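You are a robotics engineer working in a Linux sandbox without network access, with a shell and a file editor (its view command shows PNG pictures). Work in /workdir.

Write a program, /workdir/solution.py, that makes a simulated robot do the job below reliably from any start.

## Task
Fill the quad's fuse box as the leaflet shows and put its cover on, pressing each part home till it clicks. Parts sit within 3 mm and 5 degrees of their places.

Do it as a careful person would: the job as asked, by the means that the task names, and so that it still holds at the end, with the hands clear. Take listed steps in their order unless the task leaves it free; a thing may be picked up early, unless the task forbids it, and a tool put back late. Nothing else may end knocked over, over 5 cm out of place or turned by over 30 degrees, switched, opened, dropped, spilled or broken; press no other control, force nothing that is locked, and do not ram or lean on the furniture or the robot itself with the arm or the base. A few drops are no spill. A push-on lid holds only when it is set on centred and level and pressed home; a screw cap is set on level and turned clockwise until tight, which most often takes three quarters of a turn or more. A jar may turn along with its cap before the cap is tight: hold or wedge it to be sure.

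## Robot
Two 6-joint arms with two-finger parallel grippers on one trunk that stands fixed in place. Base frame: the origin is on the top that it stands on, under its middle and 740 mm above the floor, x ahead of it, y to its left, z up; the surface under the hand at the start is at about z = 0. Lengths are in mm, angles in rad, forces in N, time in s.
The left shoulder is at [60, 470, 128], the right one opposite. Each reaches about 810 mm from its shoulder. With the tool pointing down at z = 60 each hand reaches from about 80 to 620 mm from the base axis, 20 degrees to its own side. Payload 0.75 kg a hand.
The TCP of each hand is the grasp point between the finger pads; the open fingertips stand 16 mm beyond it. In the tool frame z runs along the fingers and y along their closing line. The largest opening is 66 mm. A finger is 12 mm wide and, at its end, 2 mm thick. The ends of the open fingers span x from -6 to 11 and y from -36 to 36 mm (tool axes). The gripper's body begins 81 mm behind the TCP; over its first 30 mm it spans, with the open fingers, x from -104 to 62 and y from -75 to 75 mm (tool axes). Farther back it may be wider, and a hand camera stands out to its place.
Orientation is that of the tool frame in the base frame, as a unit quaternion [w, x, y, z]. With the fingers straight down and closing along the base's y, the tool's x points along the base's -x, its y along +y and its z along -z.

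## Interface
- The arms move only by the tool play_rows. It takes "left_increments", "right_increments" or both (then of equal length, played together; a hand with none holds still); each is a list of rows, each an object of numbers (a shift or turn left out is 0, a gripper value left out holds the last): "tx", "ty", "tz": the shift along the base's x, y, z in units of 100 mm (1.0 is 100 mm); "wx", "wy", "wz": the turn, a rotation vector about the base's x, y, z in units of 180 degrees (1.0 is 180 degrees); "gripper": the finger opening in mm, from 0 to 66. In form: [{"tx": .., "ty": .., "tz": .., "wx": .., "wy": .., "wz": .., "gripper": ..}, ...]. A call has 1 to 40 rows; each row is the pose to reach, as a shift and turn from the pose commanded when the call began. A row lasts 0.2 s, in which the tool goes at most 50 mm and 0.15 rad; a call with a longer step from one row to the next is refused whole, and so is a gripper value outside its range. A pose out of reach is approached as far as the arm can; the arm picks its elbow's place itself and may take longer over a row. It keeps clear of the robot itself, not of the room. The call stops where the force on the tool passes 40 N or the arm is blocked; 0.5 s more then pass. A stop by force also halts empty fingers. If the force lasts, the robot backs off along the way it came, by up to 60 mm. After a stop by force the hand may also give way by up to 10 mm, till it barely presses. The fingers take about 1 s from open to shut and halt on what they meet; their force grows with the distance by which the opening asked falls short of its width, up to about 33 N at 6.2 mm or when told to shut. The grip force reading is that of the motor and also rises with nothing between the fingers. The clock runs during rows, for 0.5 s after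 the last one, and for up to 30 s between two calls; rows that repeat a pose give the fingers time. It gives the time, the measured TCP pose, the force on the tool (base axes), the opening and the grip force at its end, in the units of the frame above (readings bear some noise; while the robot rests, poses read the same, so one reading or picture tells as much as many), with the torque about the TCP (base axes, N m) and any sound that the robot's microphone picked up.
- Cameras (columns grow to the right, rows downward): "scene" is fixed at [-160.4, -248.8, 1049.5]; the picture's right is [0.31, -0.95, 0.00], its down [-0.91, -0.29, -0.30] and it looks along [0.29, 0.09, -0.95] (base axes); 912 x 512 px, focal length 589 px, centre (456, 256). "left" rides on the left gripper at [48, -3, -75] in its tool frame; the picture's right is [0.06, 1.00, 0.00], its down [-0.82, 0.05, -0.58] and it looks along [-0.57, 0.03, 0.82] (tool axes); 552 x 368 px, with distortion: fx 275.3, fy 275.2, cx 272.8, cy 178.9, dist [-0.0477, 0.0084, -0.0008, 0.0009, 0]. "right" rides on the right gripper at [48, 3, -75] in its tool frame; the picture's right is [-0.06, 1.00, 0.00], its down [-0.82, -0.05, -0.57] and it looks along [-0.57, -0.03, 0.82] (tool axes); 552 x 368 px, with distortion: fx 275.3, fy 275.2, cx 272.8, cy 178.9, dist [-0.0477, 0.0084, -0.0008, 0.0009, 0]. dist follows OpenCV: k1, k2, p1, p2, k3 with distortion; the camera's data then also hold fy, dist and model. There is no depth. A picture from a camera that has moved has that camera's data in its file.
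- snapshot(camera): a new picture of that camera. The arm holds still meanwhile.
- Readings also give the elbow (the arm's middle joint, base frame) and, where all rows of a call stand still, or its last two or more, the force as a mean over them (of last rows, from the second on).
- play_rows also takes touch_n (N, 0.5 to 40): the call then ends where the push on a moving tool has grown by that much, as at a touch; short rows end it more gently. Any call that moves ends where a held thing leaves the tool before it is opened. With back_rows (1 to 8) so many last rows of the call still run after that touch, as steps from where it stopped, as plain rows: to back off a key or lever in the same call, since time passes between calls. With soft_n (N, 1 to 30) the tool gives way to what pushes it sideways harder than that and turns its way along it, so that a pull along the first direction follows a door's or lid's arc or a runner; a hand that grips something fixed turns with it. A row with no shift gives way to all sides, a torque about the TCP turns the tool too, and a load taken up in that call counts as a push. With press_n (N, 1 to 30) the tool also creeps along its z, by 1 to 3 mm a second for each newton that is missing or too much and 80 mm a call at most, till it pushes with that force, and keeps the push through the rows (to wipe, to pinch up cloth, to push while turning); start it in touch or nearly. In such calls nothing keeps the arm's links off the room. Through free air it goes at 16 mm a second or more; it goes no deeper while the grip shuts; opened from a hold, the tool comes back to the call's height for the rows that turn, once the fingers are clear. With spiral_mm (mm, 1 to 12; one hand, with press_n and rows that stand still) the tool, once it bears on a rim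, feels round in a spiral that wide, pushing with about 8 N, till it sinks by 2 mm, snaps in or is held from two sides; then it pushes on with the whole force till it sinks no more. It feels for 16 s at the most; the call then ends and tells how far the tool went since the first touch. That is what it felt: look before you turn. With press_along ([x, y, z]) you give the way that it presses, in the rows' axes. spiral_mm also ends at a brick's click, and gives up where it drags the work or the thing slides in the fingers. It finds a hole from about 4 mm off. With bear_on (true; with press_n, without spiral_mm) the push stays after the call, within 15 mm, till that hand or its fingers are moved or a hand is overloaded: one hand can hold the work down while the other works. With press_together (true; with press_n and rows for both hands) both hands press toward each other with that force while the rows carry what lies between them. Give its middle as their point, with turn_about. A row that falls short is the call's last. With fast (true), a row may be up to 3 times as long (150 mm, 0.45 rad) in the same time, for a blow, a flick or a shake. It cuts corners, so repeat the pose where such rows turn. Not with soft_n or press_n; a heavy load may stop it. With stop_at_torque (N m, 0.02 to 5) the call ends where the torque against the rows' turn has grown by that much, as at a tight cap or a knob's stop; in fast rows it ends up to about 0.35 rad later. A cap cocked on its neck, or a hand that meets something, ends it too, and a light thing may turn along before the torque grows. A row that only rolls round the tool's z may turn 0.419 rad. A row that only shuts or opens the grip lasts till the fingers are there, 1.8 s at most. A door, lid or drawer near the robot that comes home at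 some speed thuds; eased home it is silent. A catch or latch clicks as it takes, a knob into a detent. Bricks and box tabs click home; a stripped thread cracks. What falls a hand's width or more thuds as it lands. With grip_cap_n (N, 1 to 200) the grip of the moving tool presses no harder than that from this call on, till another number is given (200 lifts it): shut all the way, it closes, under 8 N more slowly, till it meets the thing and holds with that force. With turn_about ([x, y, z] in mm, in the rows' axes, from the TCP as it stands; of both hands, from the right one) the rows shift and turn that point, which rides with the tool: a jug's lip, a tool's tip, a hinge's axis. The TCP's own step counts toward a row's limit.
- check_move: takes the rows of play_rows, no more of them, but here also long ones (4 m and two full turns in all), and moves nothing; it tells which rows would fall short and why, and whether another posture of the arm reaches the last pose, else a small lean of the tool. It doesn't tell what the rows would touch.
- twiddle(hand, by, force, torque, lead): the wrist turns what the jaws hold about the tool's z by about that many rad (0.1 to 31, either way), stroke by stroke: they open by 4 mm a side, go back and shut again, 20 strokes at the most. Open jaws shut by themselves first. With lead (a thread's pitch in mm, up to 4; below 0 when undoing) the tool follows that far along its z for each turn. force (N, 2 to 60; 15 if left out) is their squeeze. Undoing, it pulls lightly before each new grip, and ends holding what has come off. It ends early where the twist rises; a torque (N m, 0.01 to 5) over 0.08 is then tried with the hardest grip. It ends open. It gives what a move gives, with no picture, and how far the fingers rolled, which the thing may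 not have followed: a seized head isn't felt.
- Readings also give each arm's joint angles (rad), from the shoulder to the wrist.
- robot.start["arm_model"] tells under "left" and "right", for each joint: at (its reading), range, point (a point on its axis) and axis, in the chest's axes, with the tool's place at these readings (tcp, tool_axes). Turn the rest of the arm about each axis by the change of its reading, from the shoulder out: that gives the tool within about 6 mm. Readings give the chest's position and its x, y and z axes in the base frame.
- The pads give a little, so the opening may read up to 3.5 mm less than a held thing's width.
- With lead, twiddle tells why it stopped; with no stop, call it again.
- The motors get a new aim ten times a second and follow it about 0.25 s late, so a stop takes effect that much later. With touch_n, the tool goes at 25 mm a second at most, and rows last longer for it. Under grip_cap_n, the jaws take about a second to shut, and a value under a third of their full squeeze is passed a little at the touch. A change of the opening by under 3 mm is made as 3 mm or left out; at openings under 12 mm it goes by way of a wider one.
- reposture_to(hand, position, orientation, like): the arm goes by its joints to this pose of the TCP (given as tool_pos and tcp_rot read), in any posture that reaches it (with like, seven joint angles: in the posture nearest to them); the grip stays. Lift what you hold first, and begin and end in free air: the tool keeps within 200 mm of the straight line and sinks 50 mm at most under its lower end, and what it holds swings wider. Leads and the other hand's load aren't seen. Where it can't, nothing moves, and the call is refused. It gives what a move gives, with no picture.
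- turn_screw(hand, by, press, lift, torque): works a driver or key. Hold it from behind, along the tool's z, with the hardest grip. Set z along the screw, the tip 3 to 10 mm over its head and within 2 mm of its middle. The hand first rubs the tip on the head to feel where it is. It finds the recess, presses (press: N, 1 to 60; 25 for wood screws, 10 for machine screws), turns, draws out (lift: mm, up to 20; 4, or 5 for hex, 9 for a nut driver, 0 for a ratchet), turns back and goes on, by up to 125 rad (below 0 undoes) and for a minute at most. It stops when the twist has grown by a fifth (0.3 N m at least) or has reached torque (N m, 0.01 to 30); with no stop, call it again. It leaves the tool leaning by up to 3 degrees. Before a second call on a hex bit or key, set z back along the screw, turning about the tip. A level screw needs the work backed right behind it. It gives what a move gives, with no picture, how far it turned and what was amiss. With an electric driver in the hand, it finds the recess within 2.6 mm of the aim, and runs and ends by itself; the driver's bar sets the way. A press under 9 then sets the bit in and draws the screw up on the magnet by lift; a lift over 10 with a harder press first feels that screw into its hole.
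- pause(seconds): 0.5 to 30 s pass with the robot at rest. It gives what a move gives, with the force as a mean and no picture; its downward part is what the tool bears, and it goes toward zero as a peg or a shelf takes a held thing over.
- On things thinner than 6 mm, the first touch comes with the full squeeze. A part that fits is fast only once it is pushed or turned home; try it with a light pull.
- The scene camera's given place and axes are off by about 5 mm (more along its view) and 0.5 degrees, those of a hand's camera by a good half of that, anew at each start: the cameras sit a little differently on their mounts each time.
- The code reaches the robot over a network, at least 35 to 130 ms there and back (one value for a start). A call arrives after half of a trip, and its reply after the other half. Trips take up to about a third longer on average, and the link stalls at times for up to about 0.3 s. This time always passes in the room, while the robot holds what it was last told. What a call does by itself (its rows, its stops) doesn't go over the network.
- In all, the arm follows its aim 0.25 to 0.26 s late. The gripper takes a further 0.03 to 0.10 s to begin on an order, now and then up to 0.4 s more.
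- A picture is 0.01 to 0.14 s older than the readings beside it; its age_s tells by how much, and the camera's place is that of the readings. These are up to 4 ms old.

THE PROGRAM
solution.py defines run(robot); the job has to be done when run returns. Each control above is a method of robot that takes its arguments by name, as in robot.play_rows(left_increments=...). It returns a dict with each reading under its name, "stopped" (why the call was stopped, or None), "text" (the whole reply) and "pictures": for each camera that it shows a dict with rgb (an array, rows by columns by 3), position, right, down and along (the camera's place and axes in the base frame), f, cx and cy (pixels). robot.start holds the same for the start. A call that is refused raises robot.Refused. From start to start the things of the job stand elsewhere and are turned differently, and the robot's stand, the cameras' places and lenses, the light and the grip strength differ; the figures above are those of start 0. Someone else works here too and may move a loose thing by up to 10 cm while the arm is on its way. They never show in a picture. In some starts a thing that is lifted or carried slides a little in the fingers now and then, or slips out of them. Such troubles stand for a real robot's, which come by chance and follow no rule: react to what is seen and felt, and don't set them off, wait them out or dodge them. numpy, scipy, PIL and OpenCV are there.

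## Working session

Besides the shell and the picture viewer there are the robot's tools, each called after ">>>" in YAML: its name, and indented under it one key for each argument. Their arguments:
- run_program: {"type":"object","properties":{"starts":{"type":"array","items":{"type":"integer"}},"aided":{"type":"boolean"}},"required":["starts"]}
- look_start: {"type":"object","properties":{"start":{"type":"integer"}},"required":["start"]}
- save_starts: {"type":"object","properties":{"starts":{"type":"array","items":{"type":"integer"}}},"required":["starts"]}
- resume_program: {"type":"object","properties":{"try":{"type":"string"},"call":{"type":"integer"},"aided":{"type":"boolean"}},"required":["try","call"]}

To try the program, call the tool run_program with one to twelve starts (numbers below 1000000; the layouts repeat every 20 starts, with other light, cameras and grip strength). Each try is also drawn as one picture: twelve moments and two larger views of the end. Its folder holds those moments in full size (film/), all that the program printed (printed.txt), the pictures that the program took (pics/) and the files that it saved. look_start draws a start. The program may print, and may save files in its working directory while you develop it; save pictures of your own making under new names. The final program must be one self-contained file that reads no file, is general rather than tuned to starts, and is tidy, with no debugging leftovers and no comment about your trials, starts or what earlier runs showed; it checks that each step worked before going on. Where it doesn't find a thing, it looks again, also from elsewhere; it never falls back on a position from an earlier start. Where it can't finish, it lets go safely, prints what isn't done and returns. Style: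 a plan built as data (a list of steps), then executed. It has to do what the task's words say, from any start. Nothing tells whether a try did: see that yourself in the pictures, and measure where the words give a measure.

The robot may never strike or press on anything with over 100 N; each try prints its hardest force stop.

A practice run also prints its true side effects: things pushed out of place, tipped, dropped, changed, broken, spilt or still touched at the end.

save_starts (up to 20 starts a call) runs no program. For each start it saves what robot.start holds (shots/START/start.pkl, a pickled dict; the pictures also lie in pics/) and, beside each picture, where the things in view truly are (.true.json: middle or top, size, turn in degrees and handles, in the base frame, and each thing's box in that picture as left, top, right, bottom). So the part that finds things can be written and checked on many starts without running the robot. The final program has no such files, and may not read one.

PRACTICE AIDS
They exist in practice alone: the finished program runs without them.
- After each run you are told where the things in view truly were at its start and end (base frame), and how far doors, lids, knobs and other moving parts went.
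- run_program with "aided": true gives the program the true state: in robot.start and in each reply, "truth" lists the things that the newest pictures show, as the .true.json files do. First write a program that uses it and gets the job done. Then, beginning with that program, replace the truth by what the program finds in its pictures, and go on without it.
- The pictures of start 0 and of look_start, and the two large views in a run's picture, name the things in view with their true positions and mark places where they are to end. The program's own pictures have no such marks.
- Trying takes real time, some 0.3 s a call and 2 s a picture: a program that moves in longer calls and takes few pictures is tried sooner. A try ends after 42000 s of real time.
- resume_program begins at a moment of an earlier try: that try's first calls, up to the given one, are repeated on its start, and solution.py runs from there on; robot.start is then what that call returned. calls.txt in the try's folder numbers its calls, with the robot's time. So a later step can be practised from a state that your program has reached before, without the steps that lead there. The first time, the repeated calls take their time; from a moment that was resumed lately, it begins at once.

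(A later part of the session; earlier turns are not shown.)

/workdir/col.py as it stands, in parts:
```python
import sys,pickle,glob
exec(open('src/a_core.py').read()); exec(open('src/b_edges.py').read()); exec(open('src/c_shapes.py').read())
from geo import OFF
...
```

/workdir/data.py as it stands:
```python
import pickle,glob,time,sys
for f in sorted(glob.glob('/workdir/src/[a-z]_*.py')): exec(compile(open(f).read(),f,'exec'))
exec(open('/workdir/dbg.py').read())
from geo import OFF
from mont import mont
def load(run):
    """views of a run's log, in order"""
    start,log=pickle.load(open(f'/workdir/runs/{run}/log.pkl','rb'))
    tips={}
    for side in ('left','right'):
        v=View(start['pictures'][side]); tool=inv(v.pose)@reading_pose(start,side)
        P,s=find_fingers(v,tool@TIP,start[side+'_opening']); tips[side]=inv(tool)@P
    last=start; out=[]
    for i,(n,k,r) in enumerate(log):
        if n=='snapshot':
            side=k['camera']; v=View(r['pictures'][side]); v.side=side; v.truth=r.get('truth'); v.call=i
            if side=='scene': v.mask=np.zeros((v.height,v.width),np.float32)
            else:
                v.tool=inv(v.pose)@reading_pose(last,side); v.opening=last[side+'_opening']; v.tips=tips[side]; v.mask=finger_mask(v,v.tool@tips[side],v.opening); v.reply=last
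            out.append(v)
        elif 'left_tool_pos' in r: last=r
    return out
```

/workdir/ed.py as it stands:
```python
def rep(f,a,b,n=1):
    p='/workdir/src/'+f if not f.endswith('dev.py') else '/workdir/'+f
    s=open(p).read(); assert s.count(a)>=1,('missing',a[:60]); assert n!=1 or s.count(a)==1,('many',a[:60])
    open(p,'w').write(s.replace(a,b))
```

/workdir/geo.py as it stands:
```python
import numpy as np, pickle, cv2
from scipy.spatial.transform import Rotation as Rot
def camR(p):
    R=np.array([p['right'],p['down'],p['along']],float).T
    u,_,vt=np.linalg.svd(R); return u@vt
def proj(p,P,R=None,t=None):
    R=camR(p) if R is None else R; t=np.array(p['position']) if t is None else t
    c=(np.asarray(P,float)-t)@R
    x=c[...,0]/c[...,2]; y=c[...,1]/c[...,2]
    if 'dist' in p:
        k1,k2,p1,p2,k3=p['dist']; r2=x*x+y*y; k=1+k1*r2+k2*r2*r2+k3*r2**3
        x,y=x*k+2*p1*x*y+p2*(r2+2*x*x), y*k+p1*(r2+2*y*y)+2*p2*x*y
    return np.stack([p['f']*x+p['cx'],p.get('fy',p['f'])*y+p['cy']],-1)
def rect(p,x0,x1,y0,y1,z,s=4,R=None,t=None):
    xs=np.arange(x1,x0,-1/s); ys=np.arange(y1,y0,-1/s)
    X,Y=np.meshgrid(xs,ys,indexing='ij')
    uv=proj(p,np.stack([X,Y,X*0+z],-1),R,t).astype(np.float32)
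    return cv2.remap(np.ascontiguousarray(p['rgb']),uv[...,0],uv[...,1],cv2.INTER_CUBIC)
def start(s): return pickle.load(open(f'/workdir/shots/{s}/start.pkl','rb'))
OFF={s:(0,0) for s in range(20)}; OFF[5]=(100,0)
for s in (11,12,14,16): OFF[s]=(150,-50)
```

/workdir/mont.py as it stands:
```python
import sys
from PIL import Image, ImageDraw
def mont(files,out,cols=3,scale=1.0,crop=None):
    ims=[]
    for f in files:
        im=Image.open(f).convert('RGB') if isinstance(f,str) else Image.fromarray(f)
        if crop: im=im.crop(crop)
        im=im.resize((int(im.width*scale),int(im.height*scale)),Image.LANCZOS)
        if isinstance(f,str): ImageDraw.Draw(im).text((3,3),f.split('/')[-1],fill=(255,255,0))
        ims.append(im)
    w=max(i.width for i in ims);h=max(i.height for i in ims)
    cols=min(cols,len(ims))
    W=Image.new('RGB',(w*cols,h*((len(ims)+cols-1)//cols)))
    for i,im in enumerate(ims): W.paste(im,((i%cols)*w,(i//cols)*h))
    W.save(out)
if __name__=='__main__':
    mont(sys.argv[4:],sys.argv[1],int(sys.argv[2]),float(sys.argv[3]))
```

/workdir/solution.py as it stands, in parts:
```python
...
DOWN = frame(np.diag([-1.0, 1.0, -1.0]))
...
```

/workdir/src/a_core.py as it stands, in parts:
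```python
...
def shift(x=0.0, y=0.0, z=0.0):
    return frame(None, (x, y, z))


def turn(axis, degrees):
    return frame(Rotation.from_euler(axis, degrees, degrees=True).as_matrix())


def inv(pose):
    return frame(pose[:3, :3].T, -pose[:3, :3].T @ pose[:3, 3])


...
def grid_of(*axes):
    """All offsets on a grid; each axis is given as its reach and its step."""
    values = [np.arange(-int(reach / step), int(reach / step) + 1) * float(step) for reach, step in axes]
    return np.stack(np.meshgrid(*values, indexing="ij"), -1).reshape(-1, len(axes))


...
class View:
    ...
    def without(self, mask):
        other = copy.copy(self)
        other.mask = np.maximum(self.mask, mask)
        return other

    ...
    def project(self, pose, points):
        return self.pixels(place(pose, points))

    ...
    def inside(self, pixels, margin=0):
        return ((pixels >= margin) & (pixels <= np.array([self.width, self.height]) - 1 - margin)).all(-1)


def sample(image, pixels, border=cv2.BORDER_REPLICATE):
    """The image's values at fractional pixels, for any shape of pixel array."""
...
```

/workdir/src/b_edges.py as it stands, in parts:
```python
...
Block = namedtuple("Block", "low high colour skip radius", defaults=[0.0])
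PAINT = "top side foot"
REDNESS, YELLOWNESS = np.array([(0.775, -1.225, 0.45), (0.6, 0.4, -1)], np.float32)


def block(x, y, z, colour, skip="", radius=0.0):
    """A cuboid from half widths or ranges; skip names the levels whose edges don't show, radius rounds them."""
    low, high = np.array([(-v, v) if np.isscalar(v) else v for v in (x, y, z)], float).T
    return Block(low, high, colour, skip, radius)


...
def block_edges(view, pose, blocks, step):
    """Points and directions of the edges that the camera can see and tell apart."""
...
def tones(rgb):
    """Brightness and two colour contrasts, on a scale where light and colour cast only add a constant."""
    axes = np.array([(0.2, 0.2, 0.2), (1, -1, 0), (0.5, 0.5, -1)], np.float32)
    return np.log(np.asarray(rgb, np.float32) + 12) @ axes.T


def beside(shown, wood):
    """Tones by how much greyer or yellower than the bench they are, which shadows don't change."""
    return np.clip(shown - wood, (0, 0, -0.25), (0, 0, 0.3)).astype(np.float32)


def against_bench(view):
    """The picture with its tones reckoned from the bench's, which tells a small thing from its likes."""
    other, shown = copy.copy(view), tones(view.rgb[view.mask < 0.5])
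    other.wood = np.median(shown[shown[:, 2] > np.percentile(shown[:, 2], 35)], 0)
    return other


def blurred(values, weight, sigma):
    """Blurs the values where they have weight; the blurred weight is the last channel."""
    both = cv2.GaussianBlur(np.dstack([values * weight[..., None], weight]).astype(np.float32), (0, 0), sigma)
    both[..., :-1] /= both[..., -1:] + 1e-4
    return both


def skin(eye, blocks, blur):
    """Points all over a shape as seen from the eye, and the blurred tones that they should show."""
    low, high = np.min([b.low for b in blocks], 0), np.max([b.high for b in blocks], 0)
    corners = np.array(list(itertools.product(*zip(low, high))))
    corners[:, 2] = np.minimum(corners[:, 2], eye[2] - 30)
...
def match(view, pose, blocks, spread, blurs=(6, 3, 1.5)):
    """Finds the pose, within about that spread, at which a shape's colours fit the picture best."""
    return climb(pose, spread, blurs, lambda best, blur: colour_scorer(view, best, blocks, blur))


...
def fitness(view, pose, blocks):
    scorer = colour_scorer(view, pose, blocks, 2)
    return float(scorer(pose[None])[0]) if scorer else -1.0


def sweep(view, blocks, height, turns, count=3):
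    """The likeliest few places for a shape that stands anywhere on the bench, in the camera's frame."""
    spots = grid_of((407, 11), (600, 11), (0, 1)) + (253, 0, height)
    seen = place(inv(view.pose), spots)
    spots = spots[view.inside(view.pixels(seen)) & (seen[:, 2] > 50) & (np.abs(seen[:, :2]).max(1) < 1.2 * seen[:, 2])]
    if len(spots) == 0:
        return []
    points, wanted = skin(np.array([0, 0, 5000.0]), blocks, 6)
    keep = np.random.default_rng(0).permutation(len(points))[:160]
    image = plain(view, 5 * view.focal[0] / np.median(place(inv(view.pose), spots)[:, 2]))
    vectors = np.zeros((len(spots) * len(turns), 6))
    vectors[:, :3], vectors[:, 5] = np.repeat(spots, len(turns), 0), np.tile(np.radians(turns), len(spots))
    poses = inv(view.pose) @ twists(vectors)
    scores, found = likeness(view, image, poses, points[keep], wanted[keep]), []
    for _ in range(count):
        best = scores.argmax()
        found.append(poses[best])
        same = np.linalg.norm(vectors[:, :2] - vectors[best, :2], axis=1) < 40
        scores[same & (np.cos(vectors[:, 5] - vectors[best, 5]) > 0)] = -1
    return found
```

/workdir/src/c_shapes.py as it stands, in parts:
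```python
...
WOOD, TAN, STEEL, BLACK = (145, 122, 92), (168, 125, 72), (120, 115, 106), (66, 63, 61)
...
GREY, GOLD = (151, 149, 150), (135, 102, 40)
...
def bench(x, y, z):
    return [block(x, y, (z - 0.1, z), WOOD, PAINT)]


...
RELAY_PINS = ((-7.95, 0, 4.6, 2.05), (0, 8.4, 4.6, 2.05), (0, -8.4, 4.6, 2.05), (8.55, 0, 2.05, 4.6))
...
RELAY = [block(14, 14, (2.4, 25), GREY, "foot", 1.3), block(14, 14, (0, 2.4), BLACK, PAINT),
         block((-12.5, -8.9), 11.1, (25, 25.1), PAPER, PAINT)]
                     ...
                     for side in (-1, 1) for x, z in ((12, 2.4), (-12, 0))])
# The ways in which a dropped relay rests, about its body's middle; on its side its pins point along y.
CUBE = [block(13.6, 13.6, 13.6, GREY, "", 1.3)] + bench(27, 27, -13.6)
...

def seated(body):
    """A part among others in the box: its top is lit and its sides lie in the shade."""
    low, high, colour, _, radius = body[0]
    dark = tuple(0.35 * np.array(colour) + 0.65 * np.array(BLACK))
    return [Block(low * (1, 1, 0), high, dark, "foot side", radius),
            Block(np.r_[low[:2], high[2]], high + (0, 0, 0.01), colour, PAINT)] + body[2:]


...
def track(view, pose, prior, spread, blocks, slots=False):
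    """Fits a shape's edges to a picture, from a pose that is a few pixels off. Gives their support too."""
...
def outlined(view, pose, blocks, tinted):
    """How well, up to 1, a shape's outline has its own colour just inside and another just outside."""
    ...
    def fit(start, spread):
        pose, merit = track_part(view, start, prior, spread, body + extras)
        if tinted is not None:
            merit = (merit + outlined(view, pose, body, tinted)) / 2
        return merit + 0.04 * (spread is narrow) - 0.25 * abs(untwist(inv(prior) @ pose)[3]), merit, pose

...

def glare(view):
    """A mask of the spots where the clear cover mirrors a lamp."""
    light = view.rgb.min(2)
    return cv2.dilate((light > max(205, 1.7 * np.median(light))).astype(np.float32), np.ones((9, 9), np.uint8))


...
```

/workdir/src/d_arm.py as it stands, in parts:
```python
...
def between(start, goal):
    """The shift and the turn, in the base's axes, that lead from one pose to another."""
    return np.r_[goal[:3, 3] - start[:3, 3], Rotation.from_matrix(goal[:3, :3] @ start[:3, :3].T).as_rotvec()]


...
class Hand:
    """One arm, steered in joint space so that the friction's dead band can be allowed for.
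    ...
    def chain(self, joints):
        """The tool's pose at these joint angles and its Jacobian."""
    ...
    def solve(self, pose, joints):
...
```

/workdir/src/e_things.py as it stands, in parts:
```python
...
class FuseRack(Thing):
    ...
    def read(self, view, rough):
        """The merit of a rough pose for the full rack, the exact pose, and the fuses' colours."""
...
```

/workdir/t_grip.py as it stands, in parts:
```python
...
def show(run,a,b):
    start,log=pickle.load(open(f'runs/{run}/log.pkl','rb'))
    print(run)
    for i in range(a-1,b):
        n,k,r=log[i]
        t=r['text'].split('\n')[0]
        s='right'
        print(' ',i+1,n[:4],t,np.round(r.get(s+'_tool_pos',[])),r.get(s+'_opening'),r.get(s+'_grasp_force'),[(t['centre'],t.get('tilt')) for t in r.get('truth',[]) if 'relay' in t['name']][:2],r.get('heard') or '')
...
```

View /workdir/v/a.png

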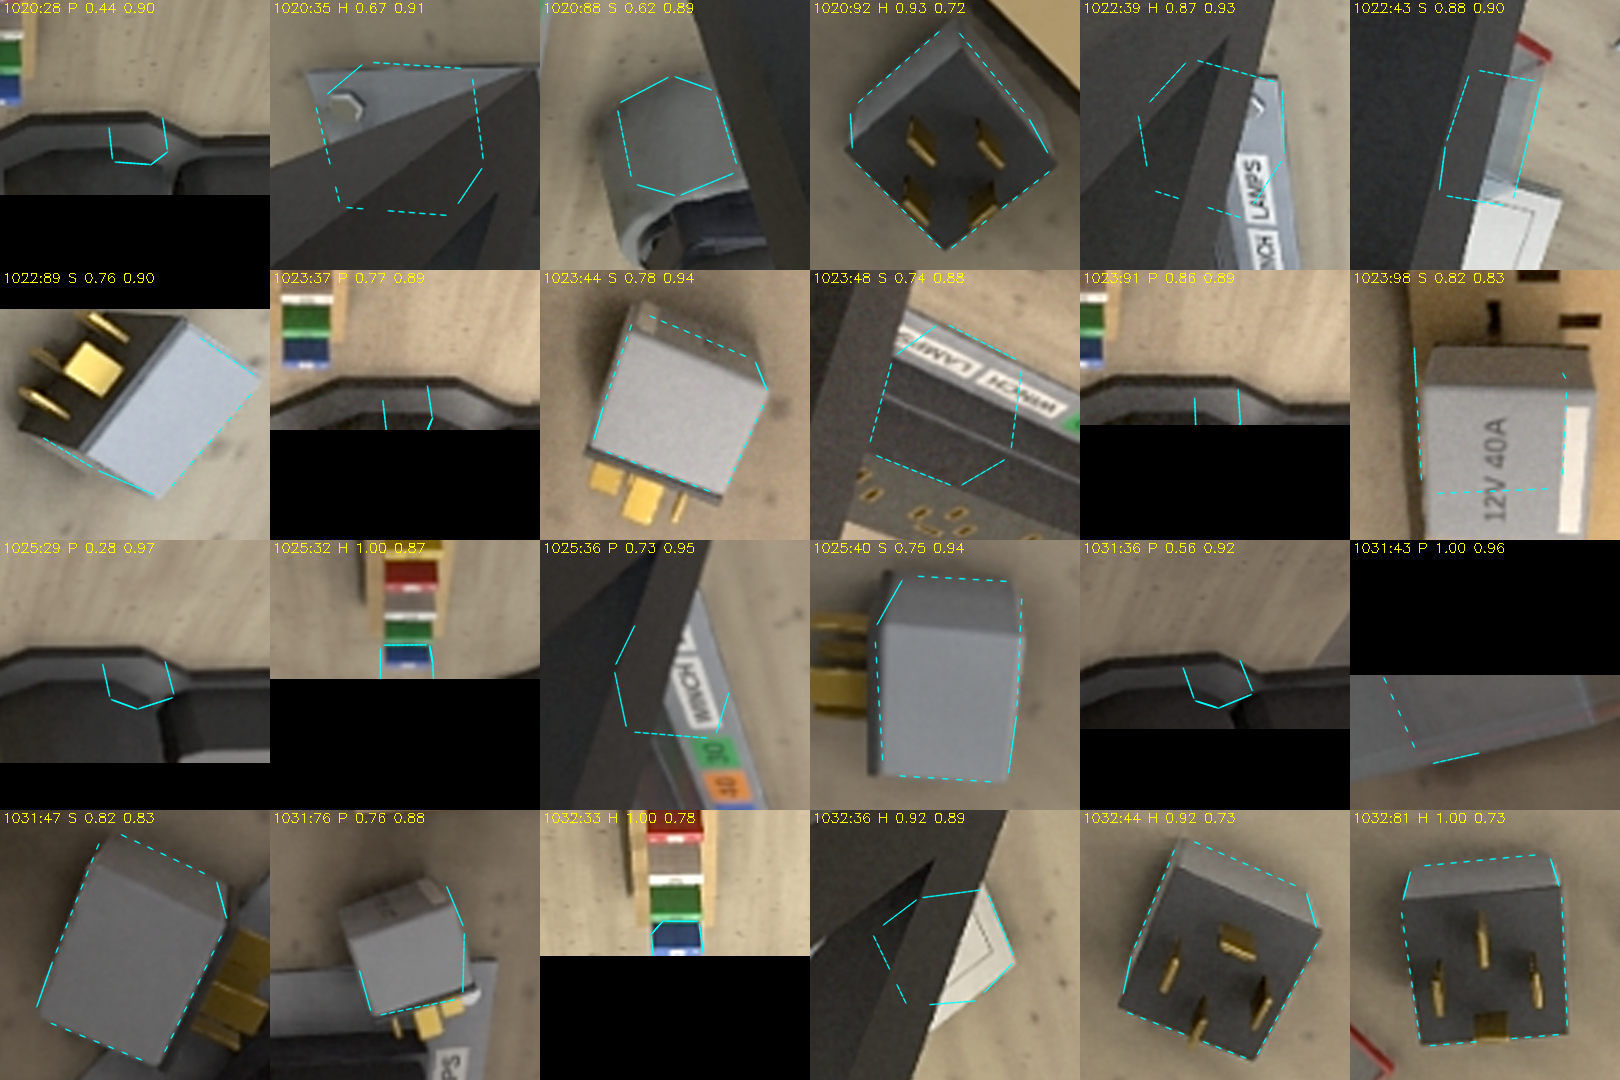

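```bash
cd /workdir; cat > s4.py <<'E'
exec(open('data.py').read())
start,log=pickle.load(open('runs/029_start1020/log.pkl','rb'))
class R: pass
r=R(); r.start=start
h=Hand(r,'right'); rng=np.array(start['arm_model']['right']['range'])[h.used]
def tool(lean): return turn("x", -lean) @ turn("z", -90) @ DOWN @ shift(z=7) @ inv(h.tips)
for rad in (180,220,260,300,350,400,450,500,550,600):
    s=''
    for lean,z in ((-45,13),(-38,13),(-38,80),(-30,13),(0,13),(45,23),(52,23),(52,80),(60,23)):
        p=shift(60,-470+rad,z)@turn('z',180)@tool(lean)
        q=h.solve(p,np.array([1.57,0.3,1.5,0,1.2,0])); q=h.solve(p,q)
        ok=np.abs(between(h.chain(q)[0],p)).max()<1; m=np.minimum(q-rng[:,0],rng[:,1]-q)
        s+=f' {lean}@{z}:'+(f'{m.min():5.2f}j{m.argmin()}' if ok else '   no  ')
    print(rad,s)
E
python s4.py
```

```text
180  -45@13: 0.75j4 -38@13: 0.84j4 -38@80: 0.61j4 -30@13: 0.79j2 0@13: 0.46j2 45@23:-0.05j2 52@23:-0.13j2 52@80: 0.05j2 60@23:   no  
220  -45@13: 0.67j4 -38@13: 0.78j4 -38@80: 0.57j4 -30@13: 0.90j4 0@13: 0.59j2 45@23: 0.05j2 52@23:-0.03j2 52@80: 0.10j2 60@23:-0.11j2
260  -45@13: 0.60j4 -38@13: 0.71j4 -38@80: 0.51j4 -30@13: 0.84j4 0@13: 0.72j2 45@23: 0.17j2 52@23: 0.09j2 52@80: 0.19j2 60@23: 0.02j2
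300  -45@13: 0.51j4 -38@13: 0.63j4 -38@80: 0.45j4 -30@13: 0.77j4 0@13: 0.87j2 45@23: 0.30j2 52@23: 0.22j2 52@80: 0.30j2 60@23: 0.16j2
350  -45@13: 0.38j4 -38@13: 0.51j4 -38@80: 0.35j4 -30@13: 0.67j4 0@13: 1.03j1 45@23: 0.46j2 52@23: 0.39j2 52@80: 0.45j2 60@23: 0.33j2
400  -45@13: 0.21j4 -38@13: 0.37j4 -38@80: 0.21j4 -30@13: 0.54j1 0@13: 0.90j1 45@23: 0.64j2 52@23: 0.57j2 52@80: 0.61j2 60@23: 0.50j2
450  -45@13:-0.09j4 -38@13: 0.15j4 -38@80:-0.03j4 -30@13: 0.35j1 0@13: 0.76j1 45@23: 0.82j2 52@23: 0.75j2 52@80: 0.79j2 60@23: 0.68j2
500  -45@13:   no   -38@13:   no   -38@80:   no   -30@13:   no   0@13: 0.60j1 45@23: 0.91j1 52@23: 0.90j1 52@80: 0.98j2 60@23: 0.86j1
550  -45@13:   no   -38@13:   no   -38@80:   no   -30@13:   no   0@13: 0.41j1 45@23: 0.79j1 52@23: 0.79j1 52@80: 0.92j1 60@23: 0.76j1
600  -45@13:   no   -38@13:   no   -38@80:   no   -30@13:   no   0@13:   no   45@23: 0.67j1 52@23: 0.67j1 52@80: 0.78j1 60@23: 0.65j1
```

```bash
cd /workdir; python - <<'E'
from ed import rep
s=open('src/c_shapes.py').read()
a=s.index('# The ways in which a dropped'); b=s.index('\n\n\ndef seated')
rep('c_shapes.py',s[a:b],'''# The ways in which a dropped relay rests; on its side its pins point along y.
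ON_PINS = RELAY + bench(36, 36, -11)
ON_HEAD = ([block(14, 14, (0, 22.6), GREY, "top", 1.3), block(14, 14, (22.6, 25), BLACK, "foot side")] + bench(27, 27, 0)
           + [block((x - 1.2, x + 1.2), (y - 1.2, y + 1.2), (25, 36), GOLD, PAINT) for x, y, _, _ in RELAY_PINS])
ON_SIDE = [block(14, (-12.5, 10.1), (0, 28), GREY, "", 1.3), block(14, (10.1, 12.5), (0, 28), BLACK, PAINT),
           block(10, (12.5, 23.5), (8, 20), GOLD, PAINT)] + bench(27, 27, 0)''')
rep('c_shapes.py','''def glare(view):''','''def fit_stray(view, pose, blocks):
    """Fits a dropped relay, all of which has to show. Gives the merit too, which is above zero for a true fit."""
    pose, share = track(view, pose, pose, (3, 3, 6, 0.06, 0.06, 0.1), blocks)
    pixels = view.project(pose, block_edges(view, pose, blocks, 2)[0])
    shown = view.inside(pixels) & (sample(view.mask, pixels) < 0.5)
    if shown.sum() <= 0.8 * len(shown):
        return pose, -1.0
    grey = np.clip(beside(tones(view.rgb), view.wood)[..., 2] / -0.12, 0, 1)
    body = [b for b in blocks if b.colour in (GREY, BLACK)]
    return pose, share + 2 * fitness(view, pose, blocks) + 0.5 * outlined(view, pose, body, grey) - 2.3


def find_strays(view):
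    """What may be dropped relays in a picture, best first: the merit, the way of resting and the pose of each."""
    view, found = against_bench(view), []
    rays = view.rays(np.stack(np.meshgrid(np.arange(view.width), np.arange(view.height)), -1)) @ view.pose[:3, :3].T
    view = view.without((np.hypot(rays[..., 0], rays[..., 1]) > -1.5 * rays[..., 2]).astype(np.float32))
    for blocks, height, turns in ((ON_SIDE, 0, 360), (ON_HEAD, 0, 90), (ON_PINS, 11, 90)):
        for pose in sweep(view, blocks, height, range(0, turns, 18), 6):
            rough = match(view, pose, blocks, (6, 6, 10, 0.05, 0.05, 0.3), (4, 2, 1.2))[0]
            pose, merit = fit_stray(view, rough, blocks)
            if merit > -0.3:
                found.append((merit, blocks, pose))
    return sorted(found, key=lambda one: -one[0])


def glare(view):''')
s=open('src/b_edges.py').read()
a=s.index('def against_bench'); b=s.index('def blurred')
rep('b_edges.py',s[a:b],'''def against_bench(view):
    """The picture with the bench's own tones made known, against which small things are told from their likes."""
    pixels = view.project(inv(view.pose), BENCH)
    shown = tones(sample(view.rgb, pixels)[view.inside(pixels) & (sample(view.mask, pixels) < 0.5)])
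    other = copy.copy(view)
    other.wood = np.median(shown[shown[:, 2] > np.percentile(shown[:, 2], 25)], 0)
    return other


def bareness(view, points):
    """For points of the base's frame: 1 if the picture shows bare bench behind them, -1 if anything else, 0 if nothing."""
    pixels = view.project(inv(view.pose), points)
    shown = tones(sample(cv2.GaussianBlur(view.rgb, (0, 0), 1.5), pixels)) - against_bench(view).wood
    bare = np.linalg.norm(shown * (0.2, 1.4, 1), axis=-1) < 0.12
    return np.where(bare, 1, -1) * view.inside(pixels) * (sample(view.mask, pixels) < 0.5)


''')
rep('b_edges.py','''    spots = grid_of((407, 11), (600, 11), (0, 1)) + (253, 0, height)
''','''    spots = BENCH + (0, 0, height)
''')
rep('b_edges.py','''PAINT = "top side foot"
''','''PAINT = "top side foot"
BENCH = grid_of((407, 11), (600, 11), (0, 1)) + (253, 0, 0)
''')
E
cat > s1.py <<'E'
exec(open('data.py').read())
if __name__=='__main__':
  res=[]
  for r in sorted(glob.glob("runs/029_*"))[int(sys.argv[1])::2]:
    vs=load(r[5:]); on=False
    for v in vs:
        if v.side=='scene' and v.call>20: on=True
        if v.side=='scene' or not on or not (abs(v.opening-50)<1.5 or v.pose[2,3]>215 and v.opening>60 and v.pose[2,3]<300): continue
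        c=[('S' if b is ON_SIDE else 'H' if b is ON_HEAD else 'P',b,p,0,m,0) for m,b,p in find_strays(v)]; tr=[t for t in v.truth if 'relay' in t['name']]
        res.append((r,v.call,v.pose,tr,c))
        s=''
        for name,blocks,pose,share,like,sc in c[:5]:
            W=v.pose@pose; d=[np.linalg.norm(W[:2,3]-t['centre'][:2]) for t in tr]; 
            lab='-' if not d or min(d)>45 else {0:'P',90:'S',180:'H'}[int(round(tr[np.argmin(d)]['tilt']/90)*90)]
            s+=f' {name}{lab}{like*100:.0f}'
        print(r[-2:],v.call,int(v.pose[2,3]),s,flush=True)
  pickle.dump(res,open('v/s1_%s.pkl'%sys.argv[1],'wb'))
E
export OMP_NUM_THREADS=1 OPENBLAS_NUM_THREADS=1; (python s1.py 0 > v/o0.txt & python s1.py 1 > v/o1.txt; wait); sort v/o0.txt v/o1.txt | cut -c1-70
cat > s5.py <<'E'
exec(open('data.py').read())
ims=[]
for r in sorted(glob.glob("runs/029_*")):
    vs=load(r[5:]); v=vs[-1]; b=bareness(v,BENCH).reshape(75,109)
    ims.append(cv2.resize(np.repeat(((b+1)*127).astype(np.uint8)[::-1,::-1,None],3,2),None,fx=3,fy=3,interpolation=0))
mont(ims,'v/a.png',4,1)
E
python s5.py
```

```text
20 28 275  SS91 P-30 PS12 P--13 P--26
20 31 224 
20 35 185  SS89 SS89 PS-5 P--21
20 39 160  SS87 PS15 SS3
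20 81 275  SS88 SS31 PS23 P-16 P-7
20 84 226  P--26
20 88 185  HH23 P--7 P--24 SH-24
20 92 160  HH18 PS-8 P--20 P--23
21 28 274  SS79 PS12 HS0 P--8 P--26
21 31 225  SS73 SS73 P--15
21 35 184  SS68 PS-4 P--22
21 39 160  SS67 SS66 PS-2 P--25
21 82 274  SS83 P-4 HS0 PS-10
21 85 225  SS73 SS70 P--8 PS-19 S--29
21 89 185  SS91 SS44 SS33 PS3
21 93 160  SS11 PS9
22 32 275  P-35 P--21 P--28
22 35 224  SS52 P--9
22 39 183  SS102 PS41 SS11
22 43 160  SS96 SS25 PS6 P-5 SP-3
22 86 276  P--3 P--21 P--28
22 89 224  S-50 P--7
23 102 160  PP11 SP-1 SP-8 P--14 P--20
23 37 275  P--1 P--4 P--23 P--27
23 40 225  P--26
23 44 185  PS76 SS69 SS60 SS28 HS-13
23 48 162  SS64 PS50 SS19
23 91 274  P-6 P--5 P--26
23 94 225  P--25
23 98 185  SP41 P-36 SP24 PP20 P-11
24 33 275  H-68 S--6 P--11 P--12 P--26
24 36 224  H-27
24 78 275  H-56 S--12 P--17
24 81 225  H-37
25 29 274  P--26
25 32 224  SS70
25 36 184  SS81 PS33
25 40 160  SS89 SS21 PS13 P-1 P--4
25 67 275  P--30
25 70 225  SS59 P--10
25 74 184  SS97 PS38 SS4 S--9
25 78 159  SS82 PS65 SS4
31 36 275  SS55 SS34 PS29
31 39 224  PS1
31 43 184  SS54 SS31 PS23 PS20 HS-17
31 47 159  SS60 SS6 PS-1 SS-27
31 73 274  SS54 SS31 PS28
31 76 225  PS-4 P--20
32 33 274  P--0 P--22 P--24
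32 36 226  HH84 PH51 P-1 SH-7
32 40 186  HH35 P-26 PH-2 P--5 PH-29
32 44 161  HH67 PH12
32 70 276  P-4 P--20
32 73 224  HH76 P-8 SH-0
32 77 188  HH75 PH46 HH43 PH-16
32 81 161  HH84 HH73 PH9 PH4 PH-15
```

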